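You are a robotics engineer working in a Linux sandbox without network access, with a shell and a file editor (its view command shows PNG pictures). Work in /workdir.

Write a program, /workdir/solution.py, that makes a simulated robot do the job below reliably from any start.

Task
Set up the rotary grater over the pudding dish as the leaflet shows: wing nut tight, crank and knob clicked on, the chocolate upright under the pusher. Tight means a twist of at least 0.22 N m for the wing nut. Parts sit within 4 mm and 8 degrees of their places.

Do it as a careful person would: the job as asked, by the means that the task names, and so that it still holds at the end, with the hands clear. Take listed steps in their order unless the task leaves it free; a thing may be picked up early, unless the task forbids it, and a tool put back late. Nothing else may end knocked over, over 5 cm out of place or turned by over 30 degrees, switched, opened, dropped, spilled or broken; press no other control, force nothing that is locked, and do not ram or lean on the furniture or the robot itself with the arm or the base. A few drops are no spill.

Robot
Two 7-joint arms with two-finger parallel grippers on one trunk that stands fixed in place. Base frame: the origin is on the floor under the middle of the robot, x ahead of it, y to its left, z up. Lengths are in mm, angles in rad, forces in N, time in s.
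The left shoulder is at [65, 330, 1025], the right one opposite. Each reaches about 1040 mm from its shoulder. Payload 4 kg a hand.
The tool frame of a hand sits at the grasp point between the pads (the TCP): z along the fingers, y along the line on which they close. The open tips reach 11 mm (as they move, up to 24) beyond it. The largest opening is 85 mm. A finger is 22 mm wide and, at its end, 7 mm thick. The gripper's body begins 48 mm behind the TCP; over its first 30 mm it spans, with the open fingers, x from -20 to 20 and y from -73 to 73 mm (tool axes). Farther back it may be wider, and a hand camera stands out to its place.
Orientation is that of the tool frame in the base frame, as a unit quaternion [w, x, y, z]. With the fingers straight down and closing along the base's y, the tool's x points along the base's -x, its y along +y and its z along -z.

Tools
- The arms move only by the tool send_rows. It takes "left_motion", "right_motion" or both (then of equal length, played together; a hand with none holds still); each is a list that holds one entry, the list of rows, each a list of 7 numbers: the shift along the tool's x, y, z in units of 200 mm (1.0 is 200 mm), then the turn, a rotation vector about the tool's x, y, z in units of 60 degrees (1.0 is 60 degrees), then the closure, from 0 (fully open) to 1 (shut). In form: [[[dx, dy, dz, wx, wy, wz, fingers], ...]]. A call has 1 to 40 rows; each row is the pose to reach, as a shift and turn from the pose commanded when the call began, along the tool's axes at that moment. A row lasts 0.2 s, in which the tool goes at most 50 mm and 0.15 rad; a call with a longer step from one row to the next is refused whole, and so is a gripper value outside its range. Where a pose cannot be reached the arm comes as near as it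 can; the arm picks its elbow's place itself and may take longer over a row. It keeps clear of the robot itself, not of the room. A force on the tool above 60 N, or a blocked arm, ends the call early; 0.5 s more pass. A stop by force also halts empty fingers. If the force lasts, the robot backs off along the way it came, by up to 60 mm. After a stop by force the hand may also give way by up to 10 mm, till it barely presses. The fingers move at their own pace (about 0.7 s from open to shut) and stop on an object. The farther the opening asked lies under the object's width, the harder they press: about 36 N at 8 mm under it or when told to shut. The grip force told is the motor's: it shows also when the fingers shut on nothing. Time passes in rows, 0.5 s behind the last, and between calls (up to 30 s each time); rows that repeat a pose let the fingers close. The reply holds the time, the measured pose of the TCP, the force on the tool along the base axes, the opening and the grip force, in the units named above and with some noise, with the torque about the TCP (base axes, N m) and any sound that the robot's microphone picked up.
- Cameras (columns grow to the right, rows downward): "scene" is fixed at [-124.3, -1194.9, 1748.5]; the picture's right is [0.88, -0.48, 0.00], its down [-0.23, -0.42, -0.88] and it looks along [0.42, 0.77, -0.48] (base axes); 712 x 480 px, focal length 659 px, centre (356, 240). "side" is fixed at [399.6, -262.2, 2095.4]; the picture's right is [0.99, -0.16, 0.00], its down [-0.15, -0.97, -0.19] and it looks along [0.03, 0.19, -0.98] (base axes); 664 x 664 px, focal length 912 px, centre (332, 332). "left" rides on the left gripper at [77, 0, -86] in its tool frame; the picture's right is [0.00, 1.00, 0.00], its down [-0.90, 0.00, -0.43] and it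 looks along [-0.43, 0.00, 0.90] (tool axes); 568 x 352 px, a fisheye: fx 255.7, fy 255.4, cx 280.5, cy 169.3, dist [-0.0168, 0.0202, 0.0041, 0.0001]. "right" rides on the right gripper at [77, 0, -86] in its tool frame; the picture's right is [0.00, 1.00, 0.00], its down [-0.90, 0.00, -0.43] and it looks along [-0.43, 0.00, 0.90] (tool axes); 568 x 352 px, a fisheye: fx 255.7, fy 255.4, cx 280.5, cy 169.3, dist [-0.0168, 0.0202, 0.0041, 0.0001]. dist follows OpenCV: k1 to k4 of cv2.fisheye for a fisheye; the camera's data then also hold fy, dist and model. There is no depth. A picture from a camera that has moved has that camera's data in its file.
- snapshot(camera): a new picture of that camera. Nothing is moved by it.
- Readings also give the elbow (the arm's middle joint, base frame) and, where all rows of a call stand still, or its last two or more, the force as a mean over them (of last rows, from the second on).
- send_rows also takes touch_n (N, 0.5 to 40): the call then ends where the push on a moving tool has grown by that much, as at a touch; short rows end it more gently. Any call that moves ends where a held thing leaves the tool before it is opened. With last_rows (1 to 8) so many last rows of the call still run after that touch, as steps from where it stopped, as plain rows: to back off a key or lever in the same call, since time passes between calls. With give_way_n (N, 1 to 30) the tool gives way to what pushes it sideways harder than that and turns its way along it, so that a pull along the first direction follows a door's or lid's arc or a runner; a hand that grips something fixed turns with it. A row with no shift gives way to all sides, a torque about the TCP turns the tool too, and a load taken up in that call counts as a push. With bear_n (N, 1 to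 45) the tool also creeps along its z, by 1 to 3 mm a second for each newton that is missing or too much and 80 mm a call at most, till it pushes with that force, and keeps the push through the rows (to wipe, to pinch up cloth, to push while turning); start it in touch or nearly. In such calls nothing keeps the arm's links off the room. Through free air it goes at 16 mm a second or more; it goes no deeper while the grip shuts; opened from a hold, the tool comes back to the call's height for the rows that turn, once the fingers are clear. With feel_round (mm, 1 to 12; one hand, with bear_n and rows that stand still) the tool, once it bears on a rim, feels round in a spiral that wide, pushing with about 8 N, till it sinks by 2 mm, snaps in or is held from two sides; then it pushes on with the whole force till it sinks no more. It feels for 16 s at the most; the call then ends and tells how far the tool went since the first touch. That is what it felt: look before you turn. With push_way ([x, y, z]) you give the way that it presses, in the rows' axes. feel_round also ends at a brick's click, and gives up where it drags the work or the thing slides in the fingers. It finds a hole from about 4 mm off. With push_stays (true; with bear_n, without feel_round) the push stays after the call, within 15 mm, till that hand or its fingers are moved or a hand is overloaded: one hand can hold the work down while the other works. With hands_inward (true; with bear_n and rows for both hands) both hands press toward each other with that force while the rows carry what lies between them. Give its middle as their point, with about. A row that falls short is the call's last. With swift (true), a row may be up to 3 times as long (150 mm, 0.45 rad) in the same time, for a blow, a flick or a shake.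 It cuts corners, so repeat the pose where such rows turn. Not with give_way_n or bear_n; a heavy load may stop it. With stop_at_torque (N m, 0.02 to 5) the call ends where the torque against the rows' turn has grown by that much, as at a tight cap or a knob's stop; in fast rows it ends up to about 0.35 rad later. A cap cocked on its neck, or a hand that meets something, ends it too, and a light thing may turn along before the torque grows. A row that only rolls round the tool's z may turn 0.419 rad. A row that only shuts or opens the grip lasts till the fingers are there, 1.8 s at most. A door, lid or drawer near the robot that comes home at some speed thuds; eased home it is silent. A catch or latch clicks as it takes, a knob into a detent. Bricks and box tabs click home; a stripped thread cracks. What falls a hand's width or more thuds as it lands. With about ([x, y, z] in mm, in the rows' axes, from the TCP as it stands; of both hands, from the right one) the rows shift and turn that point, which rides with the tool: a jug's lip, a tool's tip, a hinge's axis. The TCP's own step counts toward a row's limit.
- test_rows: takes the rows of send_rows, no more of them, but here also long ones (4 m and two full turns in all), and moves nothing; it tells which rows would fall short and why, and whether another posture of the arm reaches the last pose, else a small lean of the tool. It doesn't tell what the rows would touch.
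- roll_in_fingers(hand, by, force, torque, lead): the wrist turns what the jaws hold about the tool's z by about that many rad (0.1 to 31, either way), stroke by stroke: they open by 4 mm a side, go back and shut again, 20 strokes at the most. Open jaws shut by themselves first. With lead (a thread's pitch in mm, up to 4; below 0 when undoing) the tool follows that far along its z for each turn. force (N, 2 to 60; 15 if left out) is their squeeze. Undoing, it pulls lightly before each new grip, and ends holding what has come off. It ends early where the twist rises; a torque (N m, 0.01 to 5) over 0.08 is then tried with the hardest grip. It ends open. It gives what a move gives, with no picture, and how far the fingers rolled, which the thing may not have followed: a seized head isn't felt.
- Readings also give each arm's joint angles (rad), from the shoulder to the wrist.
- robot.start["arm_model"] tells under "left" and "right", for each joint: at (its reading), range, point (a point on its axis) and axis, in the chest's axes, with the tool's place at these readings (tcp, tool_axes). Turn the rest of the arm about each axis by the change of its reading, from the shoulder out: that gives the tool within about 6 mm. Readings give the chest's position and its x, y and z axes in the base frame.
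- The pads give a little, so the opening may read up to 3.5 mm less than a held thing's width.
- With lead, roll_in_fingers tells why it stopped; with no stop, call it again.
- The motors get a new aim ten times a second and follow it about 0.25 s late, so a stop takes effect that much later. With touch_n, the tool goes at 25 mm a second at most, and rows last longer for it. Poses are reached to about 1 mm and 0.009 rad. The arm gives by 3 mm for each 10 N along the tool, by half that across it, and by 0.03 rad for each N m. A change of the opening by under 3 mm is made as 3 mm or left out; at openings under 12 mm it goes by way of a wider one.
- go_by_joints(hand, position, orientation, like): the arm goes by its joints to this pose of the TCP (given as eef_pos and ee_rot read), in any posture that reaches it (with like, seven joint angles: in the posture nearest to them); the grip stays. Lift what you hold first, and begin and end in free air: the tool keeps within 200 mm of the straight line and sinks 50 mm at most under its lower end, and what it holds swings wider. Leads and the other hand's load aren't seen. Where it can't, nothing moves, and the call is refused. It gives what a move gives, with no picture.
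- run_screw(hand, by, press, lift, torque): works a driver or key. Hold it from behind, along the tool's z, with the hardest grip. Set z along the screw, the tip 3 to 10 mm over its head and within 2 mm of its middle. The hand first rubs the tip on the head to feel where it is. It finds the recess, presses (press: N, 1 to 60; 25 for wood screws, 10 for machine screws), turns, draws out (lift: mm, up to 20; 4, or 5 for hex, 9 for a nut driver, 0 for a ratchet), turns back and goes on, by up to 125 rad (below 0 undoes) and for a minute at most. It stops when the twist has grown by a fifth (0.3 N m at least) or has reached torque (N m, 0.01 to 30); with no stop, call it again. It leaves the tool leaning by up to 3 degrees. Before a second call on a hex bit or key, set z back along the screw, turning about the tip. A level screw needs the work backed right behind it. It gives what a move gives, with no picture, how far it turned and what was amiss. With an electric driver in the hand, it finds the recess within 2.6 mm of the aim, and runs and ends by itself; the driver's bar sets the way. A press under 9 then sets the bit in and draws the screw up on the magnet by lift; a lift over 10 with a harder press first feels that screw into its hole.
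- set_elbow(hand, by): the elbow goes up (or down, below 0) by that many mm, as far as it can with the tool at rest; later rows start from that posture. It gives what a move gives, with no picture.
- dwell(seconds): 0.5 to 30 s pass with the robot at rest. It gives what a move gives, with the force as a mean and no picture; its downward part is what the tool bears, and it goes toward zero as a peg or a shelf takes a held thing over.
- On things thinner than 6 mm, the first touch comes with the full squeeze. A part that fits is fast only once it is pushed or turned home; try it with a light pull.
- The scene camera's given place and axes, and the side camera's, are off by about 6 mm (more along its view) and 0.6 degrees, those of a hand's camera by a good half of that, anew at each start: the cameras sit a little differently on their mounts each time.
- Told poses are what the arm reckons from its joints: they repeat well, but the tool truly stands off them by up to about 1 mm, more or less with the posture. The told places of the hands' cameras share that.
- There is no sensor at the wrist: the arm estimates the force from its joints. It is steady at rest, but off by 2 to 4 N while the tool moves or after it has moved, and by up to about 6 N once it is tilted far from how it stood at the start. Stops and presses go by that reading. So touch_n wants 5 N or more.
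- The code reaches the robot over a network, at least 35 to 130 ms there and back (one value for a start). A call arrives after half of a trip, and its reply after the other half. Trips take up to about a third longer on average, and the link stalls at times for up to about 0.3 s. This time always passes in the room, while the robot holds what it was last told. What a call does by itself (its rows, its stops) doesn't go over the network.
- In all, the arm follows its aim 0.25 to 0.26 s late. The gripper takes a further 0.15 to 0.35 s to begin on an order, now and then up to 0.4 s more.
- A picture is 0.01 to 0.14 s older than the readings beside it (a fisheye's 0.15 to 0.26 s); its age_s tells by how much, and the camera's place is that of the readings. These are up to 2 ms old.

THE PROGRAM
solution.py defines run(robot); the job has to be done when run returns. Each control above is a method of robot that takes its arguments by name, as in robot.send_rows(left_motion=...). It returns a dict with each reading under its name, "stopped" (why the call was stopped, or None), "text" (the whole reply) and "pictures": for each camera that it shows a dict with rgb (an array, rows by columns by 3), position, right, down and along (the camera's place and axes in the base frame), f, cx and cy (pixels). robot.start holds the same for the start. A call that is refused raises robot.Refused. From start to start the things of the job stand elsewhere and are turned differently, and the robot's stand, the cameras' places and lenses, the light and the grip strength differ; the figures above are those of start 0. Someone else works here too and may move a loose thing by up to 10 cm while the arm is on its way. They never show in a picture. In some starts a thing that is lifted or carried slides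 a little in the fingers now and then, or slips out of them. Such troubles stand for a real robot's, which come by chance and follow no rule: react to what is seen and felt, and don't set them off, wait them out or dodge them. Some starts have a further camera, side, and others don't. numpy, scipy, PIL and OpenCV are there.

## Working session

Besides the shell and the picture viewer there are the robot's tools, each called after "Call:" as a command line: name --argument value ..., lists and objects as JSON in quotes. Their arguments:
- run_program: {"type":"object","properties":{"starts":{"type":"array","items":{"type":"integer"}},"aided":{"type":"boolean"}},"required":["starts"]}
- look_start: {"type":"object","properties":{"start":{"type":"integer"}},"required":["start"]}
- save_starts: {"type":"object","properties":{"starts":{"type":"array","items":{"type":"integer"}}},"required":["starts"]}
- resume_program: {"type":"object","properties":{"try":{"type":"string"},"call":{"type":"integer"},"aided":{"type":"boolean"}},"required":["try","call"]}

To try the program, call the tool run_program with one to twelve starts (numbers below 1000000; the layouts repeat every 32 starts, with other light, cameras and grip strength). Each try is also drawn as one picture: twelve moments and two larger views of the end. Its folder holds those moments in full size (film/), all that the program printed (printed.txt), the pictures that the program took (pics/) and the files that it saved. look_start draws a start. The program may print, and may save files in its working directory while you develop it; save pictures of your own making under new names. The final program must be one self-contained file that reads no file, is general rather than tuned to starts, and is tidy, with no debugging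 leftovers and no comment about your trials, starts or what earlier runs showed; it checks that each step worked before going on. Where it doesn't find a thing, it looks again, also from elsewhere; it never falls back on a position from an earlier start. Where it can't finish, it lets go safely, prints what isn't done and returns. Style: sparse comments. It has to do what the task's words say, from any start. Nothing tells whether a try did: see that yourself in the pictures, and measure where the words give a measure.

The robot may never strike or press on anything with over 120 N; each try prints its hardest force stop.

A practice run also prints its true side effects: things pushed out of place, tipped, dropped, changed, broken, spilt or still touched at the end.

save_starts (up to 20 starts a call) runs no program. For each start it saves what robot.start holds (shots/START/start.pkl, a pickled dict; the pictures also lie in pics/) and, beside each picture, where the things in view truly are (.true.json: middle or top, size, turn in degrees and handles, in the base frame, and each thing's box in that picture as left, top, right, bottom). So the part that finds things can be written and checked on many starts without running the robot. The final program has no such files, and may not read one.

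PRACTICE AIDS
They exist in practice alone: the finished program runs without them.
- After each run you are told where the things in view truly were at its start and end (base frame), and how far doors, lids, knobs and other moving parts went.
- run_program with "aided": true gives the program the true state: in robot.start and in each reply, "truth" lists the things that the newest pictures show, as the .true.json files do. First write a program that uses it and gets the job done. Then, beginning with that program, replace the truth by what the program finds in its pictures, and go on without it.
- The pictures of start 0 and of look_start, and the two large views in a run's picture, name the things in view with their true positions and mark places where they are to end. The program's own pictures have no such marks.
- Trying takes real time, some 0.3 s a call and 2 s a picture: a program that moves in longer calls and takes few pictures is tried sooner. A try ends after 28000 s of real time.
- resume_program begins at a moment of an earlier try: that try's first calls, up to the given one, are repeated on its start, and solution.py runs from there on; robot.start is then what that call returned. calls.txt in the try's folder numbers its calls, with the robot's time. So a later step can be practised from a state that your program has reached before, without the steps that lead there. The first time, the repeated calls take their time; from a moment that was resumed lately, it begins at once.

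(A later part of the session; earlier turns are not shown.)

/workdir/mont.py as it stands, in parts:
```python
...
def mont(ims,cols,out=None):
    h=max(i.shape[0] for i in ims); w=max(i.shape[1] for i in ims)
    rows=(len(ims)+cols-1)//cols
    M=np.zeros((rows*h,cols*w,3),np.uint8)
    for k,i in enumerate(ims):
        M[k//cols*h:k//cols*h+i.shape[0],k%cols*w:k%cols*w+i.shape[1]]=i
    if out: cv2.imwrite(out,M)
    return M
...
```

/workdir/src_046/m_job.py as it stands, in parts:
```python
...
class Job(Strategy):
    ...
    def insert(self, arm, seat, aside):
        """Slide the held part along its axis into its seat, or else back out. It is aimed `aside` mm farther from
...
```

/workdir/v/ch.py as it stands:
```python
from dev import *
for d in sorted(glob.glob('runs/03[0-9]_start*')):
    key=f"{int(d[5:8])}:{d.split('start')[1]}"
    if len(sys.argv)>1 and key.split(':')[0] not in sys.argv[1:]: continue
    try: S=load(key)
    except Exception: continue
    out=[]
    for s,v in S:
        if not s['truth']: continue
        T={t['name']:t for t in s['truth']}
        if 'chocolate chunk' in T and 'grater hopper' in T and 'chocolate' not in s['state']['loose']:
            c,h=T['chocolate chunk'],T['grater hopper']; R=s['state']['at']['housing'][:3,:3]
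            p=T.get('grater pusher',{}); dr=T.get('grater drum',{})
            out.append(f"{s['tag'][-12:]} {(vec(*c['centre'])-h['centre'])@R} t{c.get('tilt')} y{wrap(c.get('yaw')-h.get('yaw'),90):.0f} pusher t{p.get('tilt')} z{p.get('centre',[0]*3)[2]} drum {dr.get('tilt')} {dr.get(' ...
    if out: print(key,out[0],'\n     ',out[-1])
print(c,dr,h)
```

```bash
cd /workdir && for s in 85 91; do echo == $s; ls runs/046_start$s/pics | grep png | tail -60 | tr '\n' ' '; echo; done; tail -5 runs/046_start85/calls.txt; cat mont.py; cat dev_tail.py; cat v/r75.py
```

```text
== 85
000_left.png 000_right.png 000_scene.png 000_side.png 012_left.png 020_left.png 030_left.png 041_right.png 044_right.png 048_right.png 052_right.png 058_right.png 062_right.png 070_right.png 083_right.png 091_right.png 100_right.png 114_right.png 122_right.png 134_left.png 140_left.png 144_left.png 149_left.png 154_left.png 159_left.png 164_left.png 172_left.png 186_left.png 194_left.png 203_right.png 335_left.png 349_left.png 357_left.png 365_left.png 377_left.png 386_left.png 401_right.png 424_right.png 443_right.png 458_left.png 484_left.png 503_left.png 524_right.png 536_right.png 543_right.png 552_right.png 564_right.png 571_right.png 575_right.png 577_right.png 579_right.png 581_right.png 583_right.png 589_right.png 602_right.png 610_right.png 617_right.png 
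== 91
317_left.png 325_left.png 333_left.png 345_left.png 353_left.png 368_right.png 389_right.png 409_right.png 421_right.png 440_right.png 460_right.png 472_right.png 487_right.png 495_right.png 504_left.png 517_left.png 524_left.png 528_left.png 530_left.png 532_left.png 534_left.png 536_left.png 541_left.png 555_left.png 564_left.png 572_right.png 585_right.png 593_right.png 599_right.png 611_right.png 620_right.png 626_right.png 638_right.png 645_right.png 649_right.png 651_right.png 653_right.png 655_right.png 657_right.png 662_right.png 675_right.png 684_right.png 689_right.png 701_right.png 710_right.png 718_right.png 730_right.png 737_right.png 746_left.png 758_left.png 765_left.png 769_left.png 771_left.png 773_left.png 775_left.png 777_left.png 783_left.png 798_left.png 806_left.png 812_left.png 
560 1159.2 s dwell
561 1159.3 s snapshot
562 1161.1 s go_by_joints
563 1166.7 s go_by_joints
564 1172.2 s go_by_joints
import sys,cv2,numpy as np
def mont(ims,cols,out=None):
    h=max(i.shape[0] for i in ims); w=max(i.shape[1] for i in ims)
    rows=(len(ims)+cols-1)//cols
    M=np.zeros((rows*h,cols*w,3),np.uint8)
    for k,i in enumerate(ims):
        M[k//cols*h:k//cols*h+i.shape[0],k%cols*w:k%cols*w+i.shape[1]]=i
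    if out: cv2.imwrite(out,M)
    return M
if __name__=='__main__':
    out=sys.argv[1]; cols=int(sys.argv[2]); sc=float(sys.argv[3])
    mont([cv2.resize(cv2.imread(f),None,fx=sc,fy=sc,interpolation=cv2.INTER_CUBIC if sc>1 else cv2.INTER_AREA) for f in sys.argv[4:]],cols,out)


# ---- dev logging
import pickle, time, traceback, functools, sys
np.set_printoptions(precision=1, suppress=True, linewidth=220)
_LOG = open('trace.txt', 'w'); _N = [0]; _T0 = time.time(); _JOB = []; _TAG = ['']; _DEPTH = [0]
NAMES={'grater base':'base','grater housing':'housing','thick washer':'washer','pudding dish':'dish','grater drum':'drum','grater hopper':'hopper','chocolate chunk':'chocolate','grater pusher':'pusher','wing nut':'nut','grater crank':'crank','crank knob':'knob','drum rest':'rest'}
CAP = 4200; _TROUBLES = [0]
class _Cap(BaseException): pass
def log(*a):
    print(f'[{_N[0]} {time.time()-_T0:.0f}s]', ' ' * _DEPTH[0], *a, file=_LOG, flush=True)
def _state(job):
    return dict(at=dict(job.at), loose=set(job.loose), missing=set(job.missing), corner=job.corner, tight=getattr(job,'tight',False), screwed=getattr(job,'screwed',0), moves=Counter(job.detours),
                arms={a.side: (a.mount, a.closure, a.holds, a.held, a.width) for a in job.arms}, n=_N[0])
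class _Robot:
    def __init__(s, robot): s.r = robot; s.start = robot.start; s.Refused = robot.Refused
    def __getattr__(s, name):
        def f(**kw):
            if time.time() - _T0 > CAP or _TROUBLES[0] > 6: raise _Cap()
            try: r = getattr(s.r, name)(**kw)
            except s.Refused as e:
                log('REFUSED', name, str(e)[:300]); raise
            _N[0] += 1
            if name in ('send_rows', 'go_by_joints') and _JOB:
                with open('q.pkl', 'ab') as o: pickle.dump((_N[0], _TAG[0], name, kw, {a.side: (a.q, a.T, np.array(r[a.side + '_joint angles']), read_pose(r, a.side), np.array(r[a.side + '_elbow'])) for a in _JOB[0].arms}), o)
            if name == 'snapshot':
                j = _JOB[0]; cam = kw['camera']
                rec = dict(tag=f'{_TAG[0]}@{_N[0]}', cam=cam, pic=r['pictures'][cam], truth=r.get('truth'), left=j.left.T, right=j.right.T, op=(j.left.opening, j.right.opening), mount=getattr(getattr(j, cam, None), 'mount', None), state=_state(j))
                with open('log.pkl', 'ab') as o: pickle.dump(rec, o)
                s.truth = {NAMES[t['name']]: t for t in r.get('truth') or [] if t['name'] in NAMES}
            else:
                ex = [l for l in r['text'].split('\n') if l.strip() and not l.startswith(('left_','right_','chest','clock','truth','left joints','right joints','stops so far','hardest press'))]
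                side = kw.get('hand') or ('left' if 'left_motion' in kw else 'right' if 'right_motion' in kw else None)
                opts = {k: v for k, v in kw.items() if k in ('touch_n', 'feel_round', 'stop_at_torque')}
                for sd in ([side] if side and not ('left_motion' in kw and 'right_motion' in kw) else ['left','right'] if side else []):
                    log('  .', name[:4], sd[0], np.array(r[sd + '_eef_pos']), 'F', np.array(r[sd + '_contact_force']), 'Mz', r[sd + '_moment'][2], *(['sw', round(heading((inv(_JOB[0].at['base']) @ read_pose(r, sd))[:3, 2]) - 90), round(_JOB[0].screwed), 'nut', [(t['yaw'], t['centre'][2]) for t in r.get('truth') or [] if t['name'] == 'wing nut']] if _TAG[0].startswith('tighten') else []), 'op', r[sd + '_opening'], opts or '', ' | '.join(ex)[:260], *(['q', r[sd + '_joint angles']] if 'out of reach' in r['text'] or 'leant' in r['text'] else []))
                if not side and ex: log('  .', name, ' | '.join(ex)[:260])
            return r
        return f
def _mid(name):
    P = MESH[name].tris.reshape(-1, 3); return (P.min(0) + P.max(0)) / 2
def _err(job, name):
    t = getattr(job.robot, 'truth', {}).get(name)
    return '' if t is None or name not in job.at else f"err {apply(job.at[name], _mid(name)) - t['centre']} tilt {t.get('tilt')} yaw {t.get('yaw')}"
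def _show(x):
    if isinstance(x, Plan):
        E = x.goal.pose @ inv(x.held)
        return f'<{x.name} {x.arm.side} c{x.cost:.0f} w{x.width:.0f} lean {lean(x.pick):.0f}/{lean(E):.0f} cam {E[2,0]:.1f} n{len(x.poses)} to {x.goal.pose[:3,3]}>'
    if isinstance(x, Arm): return x.side
    if isinstance(x, Match): return f'M({x.share:.2f},{x.length})'
    if isinstance(x, (str, bool, float, np.floating)): return f'{x:.2f}' if isinstance(x, (float, np.floating)) else str(x)
    if isinstance(x, tuple): return ' '.join(map(_show, x))
    return ''
def _wrap(cls, name, tag=False, quiet=False):
    f = getattr(cls, name)
    @functools.wraps(f)
    def g(self, *a, **k):
        if tag: _TAG[0] = name + '_' + next((x.name if isinstance(x, Plan) else x for x in a if isinstance(x, (Plan, str))), '')
        if not quiet: log(name, *map(_show, a))
        _TROUBLES[0] += name == 'recover' and _TAG[0] != 'finish'
        if name == 'finish': _TAG[0] = 'finish'
        if name in ('set_down', 'find_missing', 'turn_base'): _EV.append(name + (':' + a[0].name if a else ''))
        if name == 'step':
            with open('steps.pkl', 'ab') as o: pickle.dump(_state(self), o)
        _DEPTH[0] += 1; before = dict(self.at); _BEST[0] = Match(None, 0, 0)
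        try: r = f(self, *a, **k)
        except Exception as e:
            _DEPTH[0] -= 1
            if not hasattr(e, 'told'): log('!!', name, repr(e)[:200]); e.told = 1
            raise
        _DEPTH[0] -= 1
        if name == 'locate_crank': log(name, _show(r), 'swing', round(np.degrees(np.arcsin(self.at['crank'][2, 1])), 1), _err(self, 'crank'))
        elif name == 'locate_chocolate':
            t = self.robot.truth; log(name, _show(r), 'true', (vec(*t['chocolate']['centre']) - t['hopper']['centre']) @ self.at['housing'][:3, :3] if 'chocolate' in t and 'hopper' in t else ''); _EV.append(f'choc{np.round(r,1)}')
            if FORCE and self.landings == 0: return 9, 0, 0
        elif name == 'examine':
            log('   examined', a[0], 'missing' if a[0] in self.missing else '', centre(a[0], self.at[a[0]]), np.round(self.at[a[0]][2, :3], 2).tolist(), _err(self, a[0]), _WAYS)
        elif name == 'watch':
            if self.missing: log('watch missing', self.missing)
        elif name == 'shut_in':
            if r: log('shut_in', a[0])
        elif name.startswith('locate') or name == 'sits':
            n = a[1] if name == 'locate' else 'base' if name == 'locate_assembly' else a[1].holds if name == 'locate_in_hand' else 'nut' if name == 'locate_wings' else a[0]
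            T = _BEST[0].pose if name == 'sits' and _BEST[0].pose is not None and n != 'chocolate' else self.at[n]
            log(name, n, _show(_BEST[0]), _show(r), 'moved', centre(n, T) - centre(n, before[n]), f'{apart(n, T, before[n])[1]:.1f}deg', _err(self, n))
        elif name == 'recognise':
            for n in self.at:
                if n not in before or before[n] is not self.at[n]: log('   found', n, centre(n, self.at[n]), self.at[n][2, :3], _err(self, n))
            log('   missing', self.missing)
        elif _show(r) and name != 'step': log(name, '->', _show(r))
        return r
    setattr(cls, name, g)
_EV = []; _LAST = [None]; _BEST = [Match(None, 0, 0)]
_fit0 = fit
def fit(*a, **k):
    _LAST[0] = _fit0(*a, **k); _BEST[0] = max(_BEST[0], _LAST[0], key=share); return _LAST[0]
for _n in ('step', 'next_move', 'lay_anew', 'insert', 'click_on', 'let_go', 'recover', 'back_drum', 'recognise', 'nut_postures', 'make_way', 'clear_round', 'finish'):
    if hasattr(Job, _n): _wrap(Job, _n)
for _n in ('examine', 'take', 'set_down', 'seat', 'tighten', 'aim', 'find_missing', 'get_bearings', 'turn_base', 'inspect', 'confirm'):
    if hasattr(Job, _n): _wrap(Job, _n, True, _n == 'confirm')
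for _n in ('locate', 'locate_assembly', 'locate_in_hand', 'sits', 'locate_crank', 'locate_wings', 'locate_chocolate', 'watch', 'shut_in'): _wrap(Job, _n, quiet=True)
_WAYS = []; _search0 = search; _lies0 = how_it_lies
def search(scan, views, name, at, way, ruled_out, tries):
    m = _search0(scan, views, name, at, way, ruled_out, tries)
    if m.pose is not None: _WAYS.append((*way, round(float(m.share), 2)))
    return m
def how_it_lies(*a):
    _WAYS.clear(); m = _lies0(*a); _WAYS.append(round(float(m.share), 2)); return m
_rel0 = Wrench.release
def _rel(self):
    r = _rel0(self); log('   strain', round(r, 2), 'idle', round(self.idle, 2)); return r
Wrench.release = _rel
_tighten0 = Job.tighten
def _tighten(self):
    _tighten0(self); _EV.append(f'turns{self.screwed/360:.2f}')
    if STOP == 'tighten': raise _Cap()
Job.tighten = _tighten
STOP = None
_init0 = Job.__init__
def _init(self, robot):
    _init0(self, robot); _JOB.append(self)
Job.__init__ = _init
_run0 = run
RESUME = FORCE = UNTIGHT = None
def run(robot):
    if RESUME:
        import glob
        d = glob.glob(f'/workdir/runs/{RESUME[0]}')[0]; S = []
        with open(d + '/steps.pkl', 'rb') as f:
            while f.peek(1): S.append(pickle.load(f))
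        st = [s for s in S if s['n'] == RESUME[1]][-1]; _N[0] = st['n']
        robot.start.setdefault('arm_model', pickle.load(open('/workdir/shots/0/start.pkl', 'rb'))['arm_model'])
        def bearings(job):
            job.at, job.loose, job.missing, job.corner, job.tight, job.detours = (st[k] for k in ('at', 'loose', 'missing', 'corner', 'tight', 'moves'))
            job.tight = job.tight and not UNTIGHT; job.oriented = True; job.room = kitchen(job.corner); job.screwed = st.get('screwed', 0)
            for a in job.arms: a.mount, a.closure, a.holds, a.held, a.width = st['arms'][a.side]
        Job.get_bearings = bearings
    try: _run0(_Robot(robot))
    except _Cap: log('CAP'); print('CAP')
    except Exception:
        log(traceback.format_exc()); print(traceback.format_exc()[-300:])
    try:
        j = _JOB[0]; print('summary', ' '.join(_EV))
    except Exception: pass
    log('END', _JOB[0].reply['clock'], 'loose', _JOB[0].loose); print('calls', _N[0], 'real', round(time.time() - _T0), 'loose', _JOB[0].loose)
exec(open('/workdir/dev.py').read())
D='/workdir/runs/043_start75/pics/'
def pv(n,op=85,mount=None):
    pic=json.load(open(D+n+'.json')); pic['rgb']=cv2.imread(D+n+'.png')[...,::-1].copy()
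    v=View(pic,mount); v.screen=apply(v.told@inv(EYE),hand_screen(op)); return v
class R: start=start(11)
j=Job(R)
L=[pv(n+'_left') for n in ('012','022','028')]; Rv=[pv(n+'_right') for n in ('040','043','047','051','054','061')]
j.corner=find_hob([pv('000_left'),pv('000_right')]); print(j.corner)
j.room=kitchen(j.corner); seen={j.left:L,j.right:Rv}
for a in j.arms: j.calibrate(a,seen[a])
views=L+Rv
print(j.recognise(views,LARGE))
for arm in (j.right,j.left,j.right):
    j.remount(arm, seen[arm], camera_lean(seen[arm], j.at))
    for name, T in j.at.items(): j.at[name] = refit(views, name, T, j.at).pose
print(j.recognise(views,SMALL))
j.at['housing']=seat_of('housing',j.at,j.loose); j.loose.discard('housing')
pickle.dump((j.at,j.corner,j.right.mount),open('/tmp/r75.pkl','wb'))
j.missing={'washer'}
V=[pv(n+'_right',85,j.right.mount) for n in ('118','122','126')]
for aw in (False,True):
    j.missing={'washer'}
    print(aw,j.recognise(V,LARGE+SMALL,aw),centre('washer',j.at['washer']),j.at['washer'][2,:3])
    if not aw: T1=j.at['washer']
W=[pv(n+'_right',85,j.right.mount) for n in ('133','141','145')]
j.missing={'washer'}
m=how_it_lies(W,'washer',centre('washer',T1),j.known()); print(m.share,m.length,centre('washer',m.pose),m.pose[2,:3], 'drum',centre('drum',j.at['drum']), apply(inv(j.at['drum']),centre('washer',m.pose)), apply(inv(j.at['drum']),centre('washer',T1)))
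mont([overlay(v,[(MESH['washer'],T1)],w=140) for v in V]+[overlay(v,[(MESH['washer'],m.pose)],w=200) for v in W],3,'/tmp/m.png')
```

```bash
cd /workdir && D=runs/046_start85/pics; E=runs/046_start91/pics; ./py mont.py /tmp/m.png 3 1 $D/564_right.png $D/571_right.png $D/583_right.png $E/536_left.png $E/657_right.png $E/777_left.png
```

```text
(no output)
```

View /tmp/m.png

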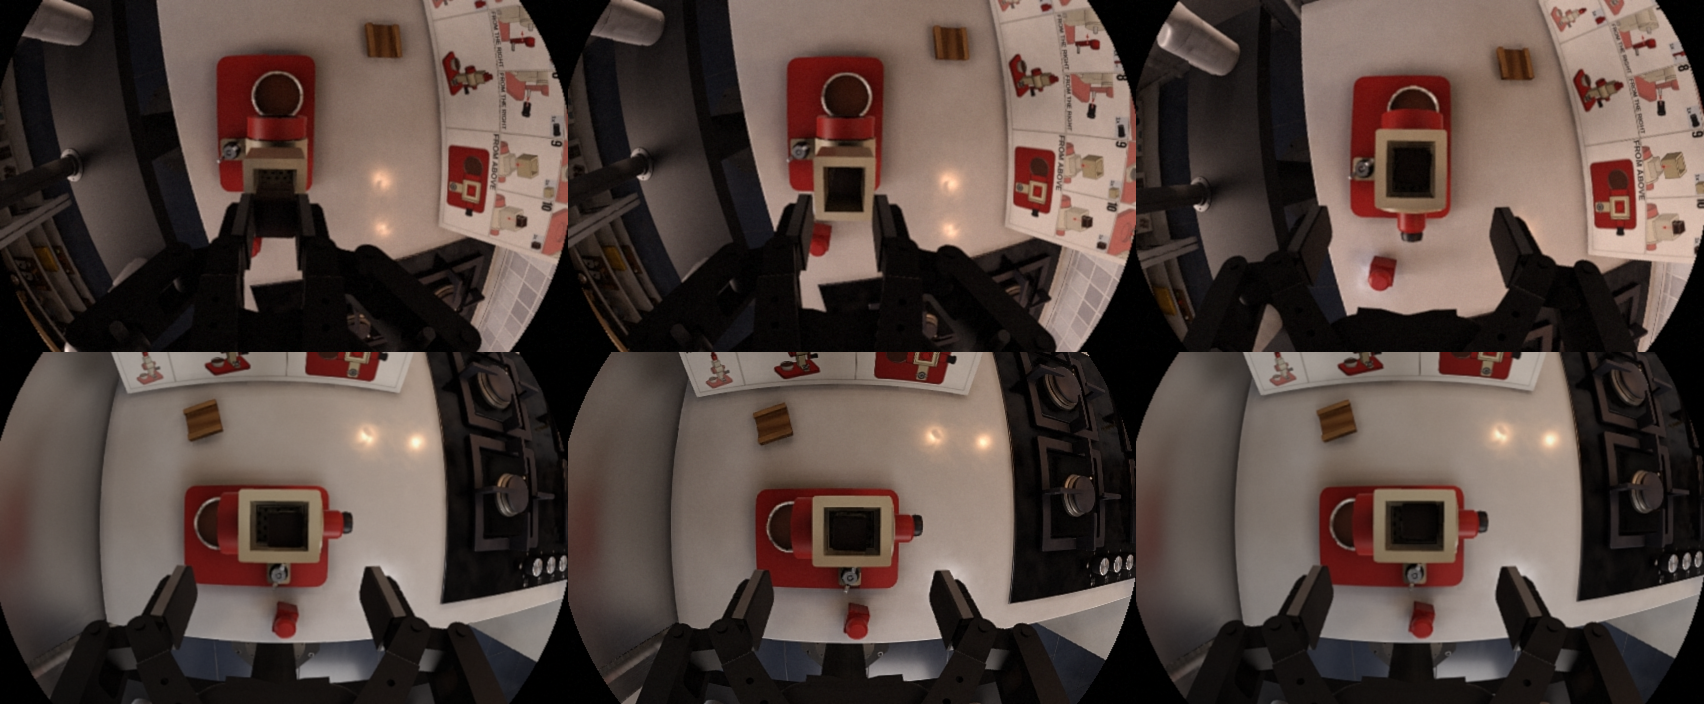

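```bash
cd /workdir && cat > v/chz.py <<'EOF'
import cv2,numpy as np,sys
sys.path.insert(0,'/workdir')
from mont import mont
sets=[('046_start85',[575,577,579,581,583],'right'),('046_start91',[528,530,532,534,536],'left'),('046_start91',[649,651,653,655,657],'right'),('046_start91',[769,771,773,775,777],'left')]
out=[]
for d,ns,c in sets:
    im=np.mean([cv2.imread(f'runs/{d}/pics/{n}_{c}.png').astype(float) for n in ns],0)
    cr=im[120:225,228:333]
    g=np.clip(cr/60,0,1)**0.8*255
    out.append(cv2.resize(g.astype(np.uint8),None,fx=5,fy=5,interpolation=cv2.INTER_CUBIC))
mont(out,2,'/tmp/m.png')
EOF
./py v/chz.py
```

```text
(no output)
```

View /tmp/m.png

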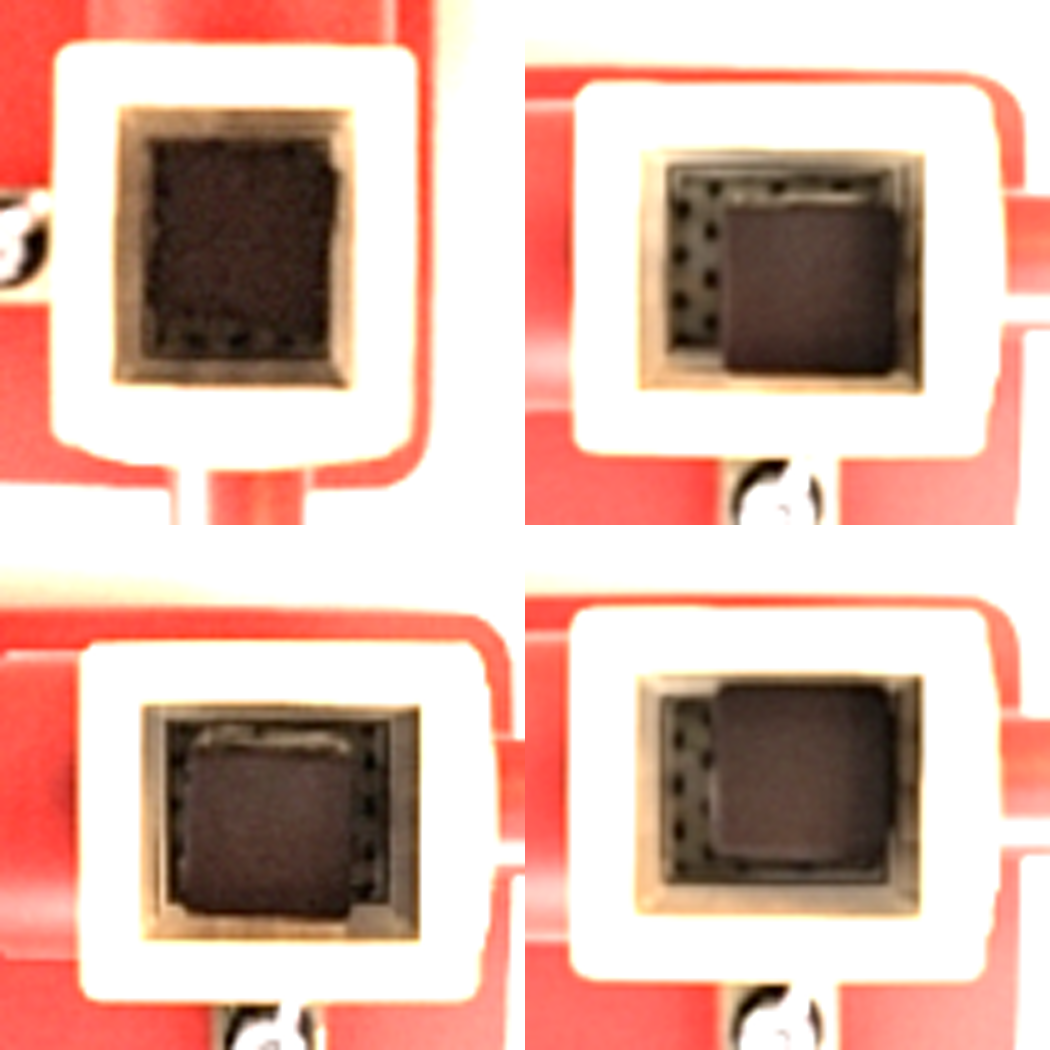

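```bash
cd /workdir && grep -l "^D " runs/*/trace.txt; for f in $(grep -l "^D " runs/*/trace.txt); do echo $f; grep "^D " $f | sort -s -k2,5 | cut -c1-140; done | head -150
```

```text
runs/033_start2/trace.txt
runs/033_start2/trace.txt
D x 0 10 0 w 22.9 from [ 568.  -12. 1072.] 7 moved [  0.  -1. -28.] tilt 8 yaw -1
D x 0 10 0 w 22.9 from [ 566.  -12. 1070.] 10 moved [  0.  -0. -26.] tilt 11 yaw 0
D x 0 10 0 w 22.9 from [ 566.  -12. 1071.] 10 moved [  0.  -0. -27.] tilt 10 yaw 0
D x 0 10 0 w 22.9 from [ 567.  -11. 1071.] 10 moved [  0.  -5. -26.] tilt 9 yaw 3
D x 0 10 1 w 22.3 from [ 567.  -12. 1071.] 8 moved [  0.  -0. -27.] tilt 7 yaw 0
D x 0 10 1 w 22.3 from [ 566.  -12. 1070.] 10 moved [ -1.  -4. -26.] tilt 10 yaw -1
D x 0 10 1 w 22.9 from [ 566.  -12. 1071.] 7 moved [ -2.  -4. -26.] tilt 8 yaw -2
D x 0 10 1 w 22.9 from [ 566.  -12. 1072.] 10 moved [  0.  -0. -28.] tilt 8 yaw 1
D x 0 5 0 w 22.9 from [ 562.  -12. 1066.] 7 moved [  1.   5. -22.] tilt 5 yaw -1
D x 0 5 0 w 22.3 from [ 566.  -12. 1066.] 8 moved [ -2.  -0. -22.] tilt 11 yaw 1
D x 0 5 0 w 22.9 from [ 567.  -12. 1066.] 8 moved [ -1.  -0. -22.] tilt 6 yaw 1
D x 0 5 0 w 22.3 from [ 566.  -12. 1066.] 10 moved [ -1.  -5. -21.] tilt 6 yaw 0
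D x 30 10 0 w 22.3 from [ 563.  -11. 1072.] 10 moved [  0.  -0. -27.] tilt 11 yaw 1
D x 30 10 0 w 22.3 from [ 567.  -12. 1072.] 10 moved [  0.  -5. -27.] tilt 10 yaw -1
D x 30 10 0 w 22.9 from [ 566.  -12. 1071.] 8 moved [  0.  -0. -27.] tilt 10 yaw 0
D x 30 10 0 w 22.9 from [ 566.  -12. 1072.] 8 moved [ -1.  -0. -28.] tilt 10 yaw -2
D x 30 5 0 w 22.3 from [ 567.  -12. 1067.] 5 moved [  0.  -1. -22.] tilt 10 yaw 0
D x 30 5 0 w 22.3 from [ 567.  -12. 1066.] 9 moved [ -1.  -6. -21.] tilt 9 yaw 0
D x 30 5 0 w 22.3 from [ 565.  -12. 1067.] 10 moved [ -3.   1. -23.] tilt 10 yaw 0
D y 0 10 0 w 22.9 from [ 565.  -12. 1072.] 3 moved [  0.  -3. -27.] tilt 4 yaw 0
D y 0 10 0 w 22.9 from [ 565.  -12. 1073.] 2 moved [ -2.   1. -29.] tilt 8 yaw 1
D y 0 10 0 w 22.9 from [ 564.  -12. 1072.] 1 moved [ -1.   2. -28.] tilt 7 yaw -1
D y 0 10 0 w 23.2 from [ 565.  -13. 1073.] 4 moved [ -6.   1. -29.] tilt 8 yaw 0
D y 0 5 0 w 0.0 from [ 567.  -12. 1045.] 4 moved [0. 0. 0.] tilt 4 yaw 0
D y 0 5 0 w 0.0 from [ 561.  -12. 1045.] 7 moved [0. 0. 0.] tilt 7 yaw 0
D y 0 5 0 w 0.0 from [ 561.  -11. 1045.] 3 moved [0. 0. 0.] tilt 3 yaw 0
```

```bash
cd /workdir && grep -h "locate_chocolate" runs/*/trace.txt | cut -c1-140 | head -100; for d in runs/043_* runs/046_* runs/039_*; do echo -n "$d "; ls $d/pics | grep png | sed 's/_.*//' | awk '{n=$1+0; if (n-p==2) c++; else c=0; if (c==4) k++; p=n} END{print k}'; done
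```

```text
[434 609s]    locate_chocolate 0.25 true [  1.  -1. -12.]
[543 732s]    locate_chocolate 0.00 true [ -1.  -3. -12.]
[449 1010s]    locate_chocolate -3.50 true [ -2.9  -2.1 -13. ]
[562 1146s]    locate_chocolate -2.25 true [ -1.   2. -12.]
[441 957s]    locate_chocolate -1.50 true [ -3.   2. -12.]
[454 1061s]    locate_chocolate -1.25 true [ -1.  -0. -12.]
[482 1070s]    locate_chocolate -1.50 true [ -1.1  -3.  -12. ]
[542 1171s]    locate_chocolate -0.75 true [  0.1  -1.  -12. ]
[448 976s]    locate_chocolate -1.75 true [  0.   1. -13.]
[453 1052s]    locate_chocolate 1.75 true [  1.   1. -12.]
[452 1117s]    locate_chocolate -3.75 true [ -3.9  -0.7 -13. ]
[562 1245s]    locate_chocolate 0.50 true [ -0.6  -2.2 -13. ]
[416 928s]    locate_chocolate -1.75 true [  0.   3. -12.]
[441 975s]    locate_chocolate 0.00 true [  0.9   1.1 -13. ]
[544 1209s]    locate_chocolate 3.25 true [  2.9  -1.3 -12. ]
[653 1358s]    locate_chocolate 2.75 true [  2.9  -1.3 -12. ]
[448 953s]    locate_chocolate -1.75 true [ -1.   0. -13.]
[677 2578s]    locate_chocolate 0.00 true [ -0.1   2.  -13. ]
[679 2639s]    locate_chocolate 0.75 true [  0.9   2.  -13. ]
[528 2249s]    locate_chocolate -2.00 true [ -1.  -1. -12.]
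[522 2148s]    locate_chocolate -0.50 true [ -0.9  -1.1 -12. ]
[474 1874s]    locate_chocolate -1.50 true [ -0.1  -1.  -13. ]
[470 2064s]    locate_chocolate 0.00 true [ -1.  -1. -12.]
[692 2470s]    locate_chocolate -1.75 true [ -3.    0.1 -12. ]
[685 2471s]    locate_chocolate -0.75 true [ -0.3  -1.  -12. ]
[736 1322s]    locate_chocolate -0.25 true [  0.2  -3.  -12. ]
[473 930s]    locate_chocolate 0.50 true [  1.   2. -13.]
[554 1037s]    locate_chocolate -0.25 true [  0.  -1. -12.]
[503 944s]    locate_chocolate -1.00 true [  1.  -1. -13.]
[483 919s]    locate_chocolate -2.75 true [ -2.   1. -13.]
[528 1029s]    locate_chocolate -0.25 true [  0.  -0. -13.]
[495 930s]    locate_chocolate -0.75 true [ -1.   1. -13.]
[567 1040s]    locate_chocolate -1.25 true [ -0.2  -2.  -12. ]
[481 897s]    locate_chocolate 3.25 true [  2.9  -2.1 -12. ]
[592 1026s]    locate_chocolate -1.50 true [ -1.9   2.1 -12. ]
[467 906s]    locate_chocolate -2.75 true [ -1.9   2.1 -12. ]
[457 1128s]    locate_chocolate -2.50 true [ -2.   1. -13.]
[455 1166s]    locate_chocolate -0.25 true [ -1.1  -3.  -12. ]
[497 1167s]    locate_chocolate -0.75 true [ -2.   1. -12.]
[674 1477s]    locate_chocolate -0.75 true [  0.   3. -13.]
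[535 1209s]    locate_chocolate -0.50 true [ -1.  -1. -13.]
[506 1193s]    locate_chocolate -0.50 true [  0.  -1. -13.]
[701 1548s]    locate_chocolate -0.25 true [  1.  -3. -12.]
[553 1310s]    locate_chocolate 0.25 true [  0.1  -1.  -13. ]
[512 1264s]    locate_chocolate 0.50 true [  0.   1. -13.]
[588 1304s]    locate_chocolate -2.25 true [ -3.    1.9 -12. ]
[492 1210s]    locate_chocolate -2.00 true [ -2.   1. -13.]
[543 1310s]    locate_chocolate 0.50 true [  0.4  -2.  -13. ]
[512 1150s]    locate_chocolate -1.52 -0.97 -1.23 true [ -2.  -1. -13.]
[715 1462s]    locate_chocolate -2.53 -1.96 -0.91 true [ -2.  -3. -12.]
[745 1543s]    locate_chocolate -1.45 -1.55 2.40 true [ -1.  -1. -13.]
[602 994s]    locate_chocolate 0.43 1.03 4.56 true [  0.   1. -12.]
[584 953s]    locate_chocolate -1.54 -2.47 -0.70 true [ -0.8  -2.1 -13. ]
[661 1078s]    locate_chocolate 0.51 0.49 -1.51 true [  2.    0.2 -13. ]
[632 1030s]    locate_chocolate 0.50 -0.02 -1.36 true [  0.  -0. -13.]
[492 854s]    locate_chocolate 1.21 -3.00 -1.70 true [  2.  -1. -12.]
[569 935s]    locate_chocolate -0.47 -2.01 1.18 true [ -1.    0.3 -12. ]
[621 1011s]    locate_chocolate -0.43 -2.02 1.77 true [ -0.2  -2.  -13. ]
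[474 862s]    locate_chocolate -2.53 -1.46 -2.24 true [ -2.   -0.9 -13. ]
[697 1258s]    locate_chocolate -1.03 -1.98 -0.88 true [  0.1  -1.  -12. ]
[634 1101s]    locate_chocolate -1.49 0.18 -4.79 true [ -2.    0.1 -13. ]
[615 1021s]    locate_chocolate -2.86 -1.36 7.94 true [ -3.   -1.1 -12. ]
[735 1127s]    locate_chocolate -0.95 1.05 -2.34 true [ -0.   1. -12.]
[748 1168s]    locate_chocolate -0.02 1.00 0.30 true [  1.   1. -13.]
[733 1166s]    locate_chocolate -1.46 -2.53 -0.29 true [ -0.  -2. -12.]
[508 800s]    locate_chocolate -1.77 -1.76 6.12 true [ -2.  -1. -12.]
[622 914s]    locate_chocolate 1.00 -3.00 0.68 true [  0.  -1. -13.]
[596 996s]    locate_chocolate -1.50 1.50 0.60 true [ -1.1   3.  -13. ]
[689 1120s]    locate_chocolate 0.50 -2.50 0.56 true [  0.8  -2.1 -12. ]
[828 1473s]    locate_chocolate -2.00 -1.00 0.77 true [ -0.  -0. -12.]
runs/043_start68 2
runs/043_start69 
runs/043_start70 1
runs/043_start71 1
runs/043_start72 1
runs/043_start73 1
runs/043_start74 1
runs/043_start75 
runs/043_start76 1
runs/043_start77 1
runs/043_start78 2
runs/043_start79 1
runs/046_start80 1
runs/046_start81 1
runs/046_start82 1
runs/046_start83 1
runs/046_start84 1
runs/046_start85 1
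runs/046_start86 1
runs/046_start87 1
runs/046_start88 1
runs/046_start89 1
runs/046_start90 1
runs/046_start91 3
runs/039_start54 
runs/039_start55 
runs/039_start56 
runs/039_start57 
runs/039_start58 
runs/039_start59 
runs/039_start62 
runs/039_start63 
runs/039_start64 
runs/039_start65 
runs/039_start66 
runs/039_start67 
```

```bash
cd /workdir && sed -i "s#runs/03\[0-9\]_start#runs/0[34][0-9]_start#" v/ch.py && timeout 500 ./py v/ch.py 38 40 42 44 45 2>&1 | cut -c1-110 | head -90
```

```text
38:30 hocolate@449 [ -2.02   0.96 -13.  ] t0 y2 pusher t0 z928.0 drum 90 179.0 [53.0, 53.0, 96.0] 
      inspect_@493 [ -3.02   0.95 -13.  ] t0 y3 pusher t0 z1087.0 drum 90 179.0 [53.0, 53.0, 96.0]
38:40 hocolate@447 [ -1.08  -2.97 -12.  ] t2 y0 pusher t0 z928.0 drum 90 -178.0 [53.0, 53.0, 96.0] 
      inspect_@491 [ -1.04  -1.98 -12.  ] t2 y0 pusher t2 z1088.0 drum 90 -177.0 [53.0, 53.0, 96.0]
38:42 hocolate@489 [ -2.02   0.95 -12.  ] t3 y4 pusher t0 z928.0 drum 90 179.0 [53.0, 53.0, 96.0] 
      inspect_@532 [ -2.02   0.96 -12.  ] t2 y4 pusher t2 z1088.0 drum 90 179.0 [53.0, 53.0, 96.0]
38:44 hocolate@666 [  0.05   3.   -13.  ] t1 y-1 pusher t0 z928.0 drum 90 -179.0 [53.0, 53.0, 96.0] 
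      inspect_@778 [  0.04   3.   -13.  ] t1 y0 pusher t1 z1087.0 drum 90 -179.0 [53.0, 53.0, 96.0]
38:45 hocolate@527 [ -0.99  -1.01 -13.  ] t5 y0 pusher t0 z928.0 drum 90 -1.0 [53.0, 53.0, 96.0] 
      inspect_@573 [ -0.99  -1.01 -12.  ] t2 y1 pusher t2 z1088.0 drum 90 -1.0 [53.0, 53.0, 96.0]
38:46 hocolate@498 [  0.03  -1.   -13.  ] t5 y1 pusher t0 z928.0 drum 90 -2.0 [53.0, 53.0, 96.0] 
      inspect_@546 [  0.06  -2.   -12.  ] t3 y0 pusher t3 z1088.0 drum 90 -2.0 [53.0, 53.0, 96.0]
38:47 hocolate@693 [  0.97  -3.01 -12.  ] t3 y0 pusher t0 z928.0 drum 90 -152.0 [53.0, 53.0, 96.0] 
      inspect_@743 [  0.99  -2.01 -12.  ] t1 y0 pusher t1 z1088.0 drum 90 -147.0 [53.0, 53.0, 96.0]
38:48 hocolate@545 [  0.08  -1.   -13.  ] t5 y1 pusher t0 z928.0 drum 90 -6.0 [53.0, 53.0, 96.0] 
      inspect_@588 [  0.08  -1.   -12.  ] t2 y1 pusher t2 z1088.0 drum 90 -6.0 [53.0, 53.0, 96.0]
38:49 hocolate@504 [  0.03   1.   -13.  ] t7 y0 pusher t0 z928.0 drum 90 -178.0 [53.0, 53.0, 96.0] 
      inspect_@550 [  0.06   2.   -12.  ] t2 y0 pusher t2 z1088.0 drum 90 -178.0 [53.0, 53.0, 96.0]
38:50 hocolate@580 [ -3.04   1.94 -12.  ] t2 y0 pusher t0 z928.0 drum 90 -1.0 [53.0, 53.0, 96.0] 
      inspect_@624 [ -3.04   1.94 -12.  ] t1 y0 pusher t1 z1088.0 drum 90 -1.0 [53.0, 53.0, 96.0]
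38:51 hocolate@484 [ -2.   1. -13.] t0 y-1 pusher t0 z928.0 drum 90 0.0 [53.0, 53.0, 96.0] 
      inspect_@533 [ -2.   1. -13.] t0 y-1 pusher t0 z1087.0 drum 90 0.0 [53.0, 53.0, 96.0]
38:53 hocolate@535 [  0.36  -1.97 -13.  ] t2 y-1 pusher t0 z928.0 drum 90 -11.0 [53.0, 53.0, 96.0] 
      inspect_@576 [  0.35  -1.97 -13.  ] t2 y-1 pusher t2 z1087.0 drum 90 -11.0 [53.0, 53.0, 96.0]
40:19 hocolate@500 [ -1.99  -1.01 -13.  ] t3 y-1 pusher t0 z928.0 drum 90 -1.0 [53.0, 53.0, 96.0] 
      inspect_@580 [ -1.99  -1.01 -13.  ] t3 y-1 pusher t3 z1087.0 drum 90 -1.0 [53.0, 53.0, 96.0]
40:2 hocolate@703 [ -1.97  -3.02 -12.  ] t1 y0 pusher t0 z928.0 drum 90 -1.0 [53.0, 53.0, 96.0] 
      inspect_@751 [ -2.99  -2.01 -12.  ] t1 y0 pusher t1 z1088.0 drum 90 -1.0 [53.0, 53.0, 96.0]
40:5 hocolate@544 [ 0.91 -1.09  4.  ] t174 y0 pusher t0 z928.0 drum 90 5.0 [53.0, 53.0, 96.0] 
      hocolate@569 [ 0.91 -1.09  4.  ] t174 y0 pusher t0 z928.0 drum 90 5.0 [53.0, 53.0, 96.0]
40:9 hocolate@733 [ -1.02  -0.98 -13.  ] t3 y3 pusher t0 z928.0 drum 90 1.0 [53.0, 53.0, 96.0] 
      inspect_@781 [ -1.02  -0.98 -13.  ] t3 y2 pusher t3 z1087.0 drum 90 1.0 [53.0, 53.0, 96.0]
42:11 hocolate@590 [  0.01   1.   -12.  ] t4 y5 pusher t0 z928.0 drum 90 -179.0 [53.0, 53.0, 96.0] 
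      inspect_@684 [  0.01   1.   -12.  ] t3 y5 pusher t3 z1088.0 drum 90 -179.0 [53.0, 53.0, 96.0]
42:12 hocolate@572 [ -0.85  -2.07 -13.  ] t5 y0 pusher t0 z928.0 drum 90 -5.0 [53.0, 53.0, 96.0] 
      inspect_@619 [ -0.92  -1.07 -12.  ] t2 y0 pusher t2 z1088.0 drum 90 -5.0 [53.0, 53.0, 96.0]
42:16 hocolate@649 [  1.99   0.18 -13.  ] t1 y-1 pusher t0 z928.0 drum 90 -6.0 [53.0, 53.0, 96.0] 
      inspect_@737 [  1.99   0.19 -13.  ] t1 y-1 pusher t1 z1087.0 drum 90 -6.0 [53.0, 53.0, 96.0]
42:17 hocolate@620 [  0.  -0. -13.] t2 y0 pusher t0 z928.0 drum 90 -178.0 [53.0, 53.0, 96.0] 
      inspect_@669 [  0.02   1.   -13.  ] t2 y0 pusher t2 z1087.0 drum 90 -178.0 [53.0, 53.0, 96.0]
42:22 hocolate@480 [  1.98  -1.03 -12.  ] t6 y0 pusher t0 z928.0 drum 90 -175.0 [53.0, 53.0, 96.0] 
      inspect_@529 [  1.98  -1.03 -12.  ] t0 y1 pusher t0 z1088.0 drum 90 -133.0 [53.0, 53.0, 96.0]
42:29 hocolate@557 [ -0.97   0.26 -12.  ] t7 y0 pusher t0 z928.0 drum 90 15.0 [53.0, 53.0, 96.0] 
      inspect_@608 [ -1.93   0.53 -12.  ] t2 y1 pusher t2 z1088.0 drum 90 15.0 [53.0, 53.0, 96.0]
42:5 hocolate@600 [ -0.16  -1.99 -13.  ] t178 y4 pusher t0 z928.0 drum 90 5.0 [53.0, 53.0, 96.0] 
      inspect_@654 [ -0.16  -1.99 -13.  ] t177 y3 pusher t3 z1087.0 drum 90 5.0 [53.0, 53.0, 96.0]
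44:20 hocolate@462 [ -2.03  -0.94 -13.  ] t0 y0 pusher t0 z928.0 drum 90 1.0 [53.0, 53.0, 96.0] 
      inspect_@509 [ -2.03  -0.94 -13.  ] t0 y0 pusher t0 z1087.0 drum 90 1.0 [53.0, 53.0, 96.0]
44:3 hocolate@685 [  0.1  -1.  -12. ] t6 y0 pusher t0 z928.0 drum 90 -5.0 [53.0, 53.0, 96.0] 
      inspect_@733 [  0.1  -1.  -12. ] t1 y-1 pusher t1 z1088.0 drum 90 -5.0 [53.0, 53.0, 96.0]
44:6 hocolate@622 [ -2.     0.08 -13.  ] t2 y-4 pusher t0 z928.0 drum 90 -177.0 [53.0, 53.0, 96.0] 
      inspect_@667 [ -2.     0.08 -13.  ] t2 y-4 pusher t2 z1087.0 drum 90 -177.0 [53.0, 53.0, 96.0]
45:1 hocolate@603 [ -2.97  -1.08 -12.  ] t3 y9 pusher t0 z928.0 drum 90 -77.0 [53.0, 53.0, 96.0] 
      inspect_@766 [  0.98   1.02 -12.  ] t1 y2 pusher t1 z1088.0 drum 90 -81.0 [53.0, 53.0, 96.0]
45:11 hocolate@736 [  1.01   0.99 -13.  ] t3 y0 pusher t0 z928.0 drum 90 -179.0 [53.0, 53.0, 96.0] 
      inspect_@783 [  2.01   0.98 -13.  ] t3 y0 pusher t3 z1087.0 drum 90 -179.0 [53.0, 53.0, 96.0]
45:13 hocolate@721 [ -0.02  -2.   -12.  ] t2 y1 pusher t0 z928.0 drum 90 0.0 [53.0, 53.0, 96.0] 
      inspect_@767 [ -0.02  -2.   -12.  ] t2 y1 pusher t2 z1088.0 drum 90 0.0 [53.0, 53.0, 96.0]
45:14 hocolate@496 [ -1.99  -1.01 -12.  ] t6 y6 pusher t0 z928.0 drum 90 -1.0 [53.0, 53.0, 96.0] 
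      inspect_@660 [  0.01  -2.   -12.  ] t3 y0 pusher t3 z1088.0 drum 90 -1.0 [53.0, 53.0, 96.0]
45:18 hocolate@584 [ -1.06   2.98 -13.  ] t2 y1 pusher t0 z928.0 drum 90 -2.0 [53.0, 53.0, 96.0] 
      inspect_@631 [ -1.07   2.98 -13.  ] t2 y1 pusher t2 z1087.0 drum 90 -2.0 [53.0, 53.0, 96.0]
45:7 hocolate@677 [  0.79  -2.09 -12.  ] t3 y0 pusher t0 z928.0 drum 90 -4.0 [53.0, 53.0, 96.0] 
      inspect_@728 [  0.69  -3.09 -12.  ] t2 y0 pusher t2 z1088.0 drum 90 -4.0 [53.0, 53.0, 96.0]
45:9 hocolate@816 [ -0.  -0. -12.] t5 y0 pusher t0 z928.0 drum 90 2.0 [53.0, 53.0, 96.0] 
      inspect_@862 [  0.04   1.   -12.  ] t2 y0 pusher t2 z1088.0 drum 90 2.0 [53.0, 53.0, 96.0]
{'name': 'chocolate chunk', 'centre': [537.0, -76.0, 1045.0], 'size': [23.0, 23.0, 30.0], 'yaw': -87.0, 'tilt'
```

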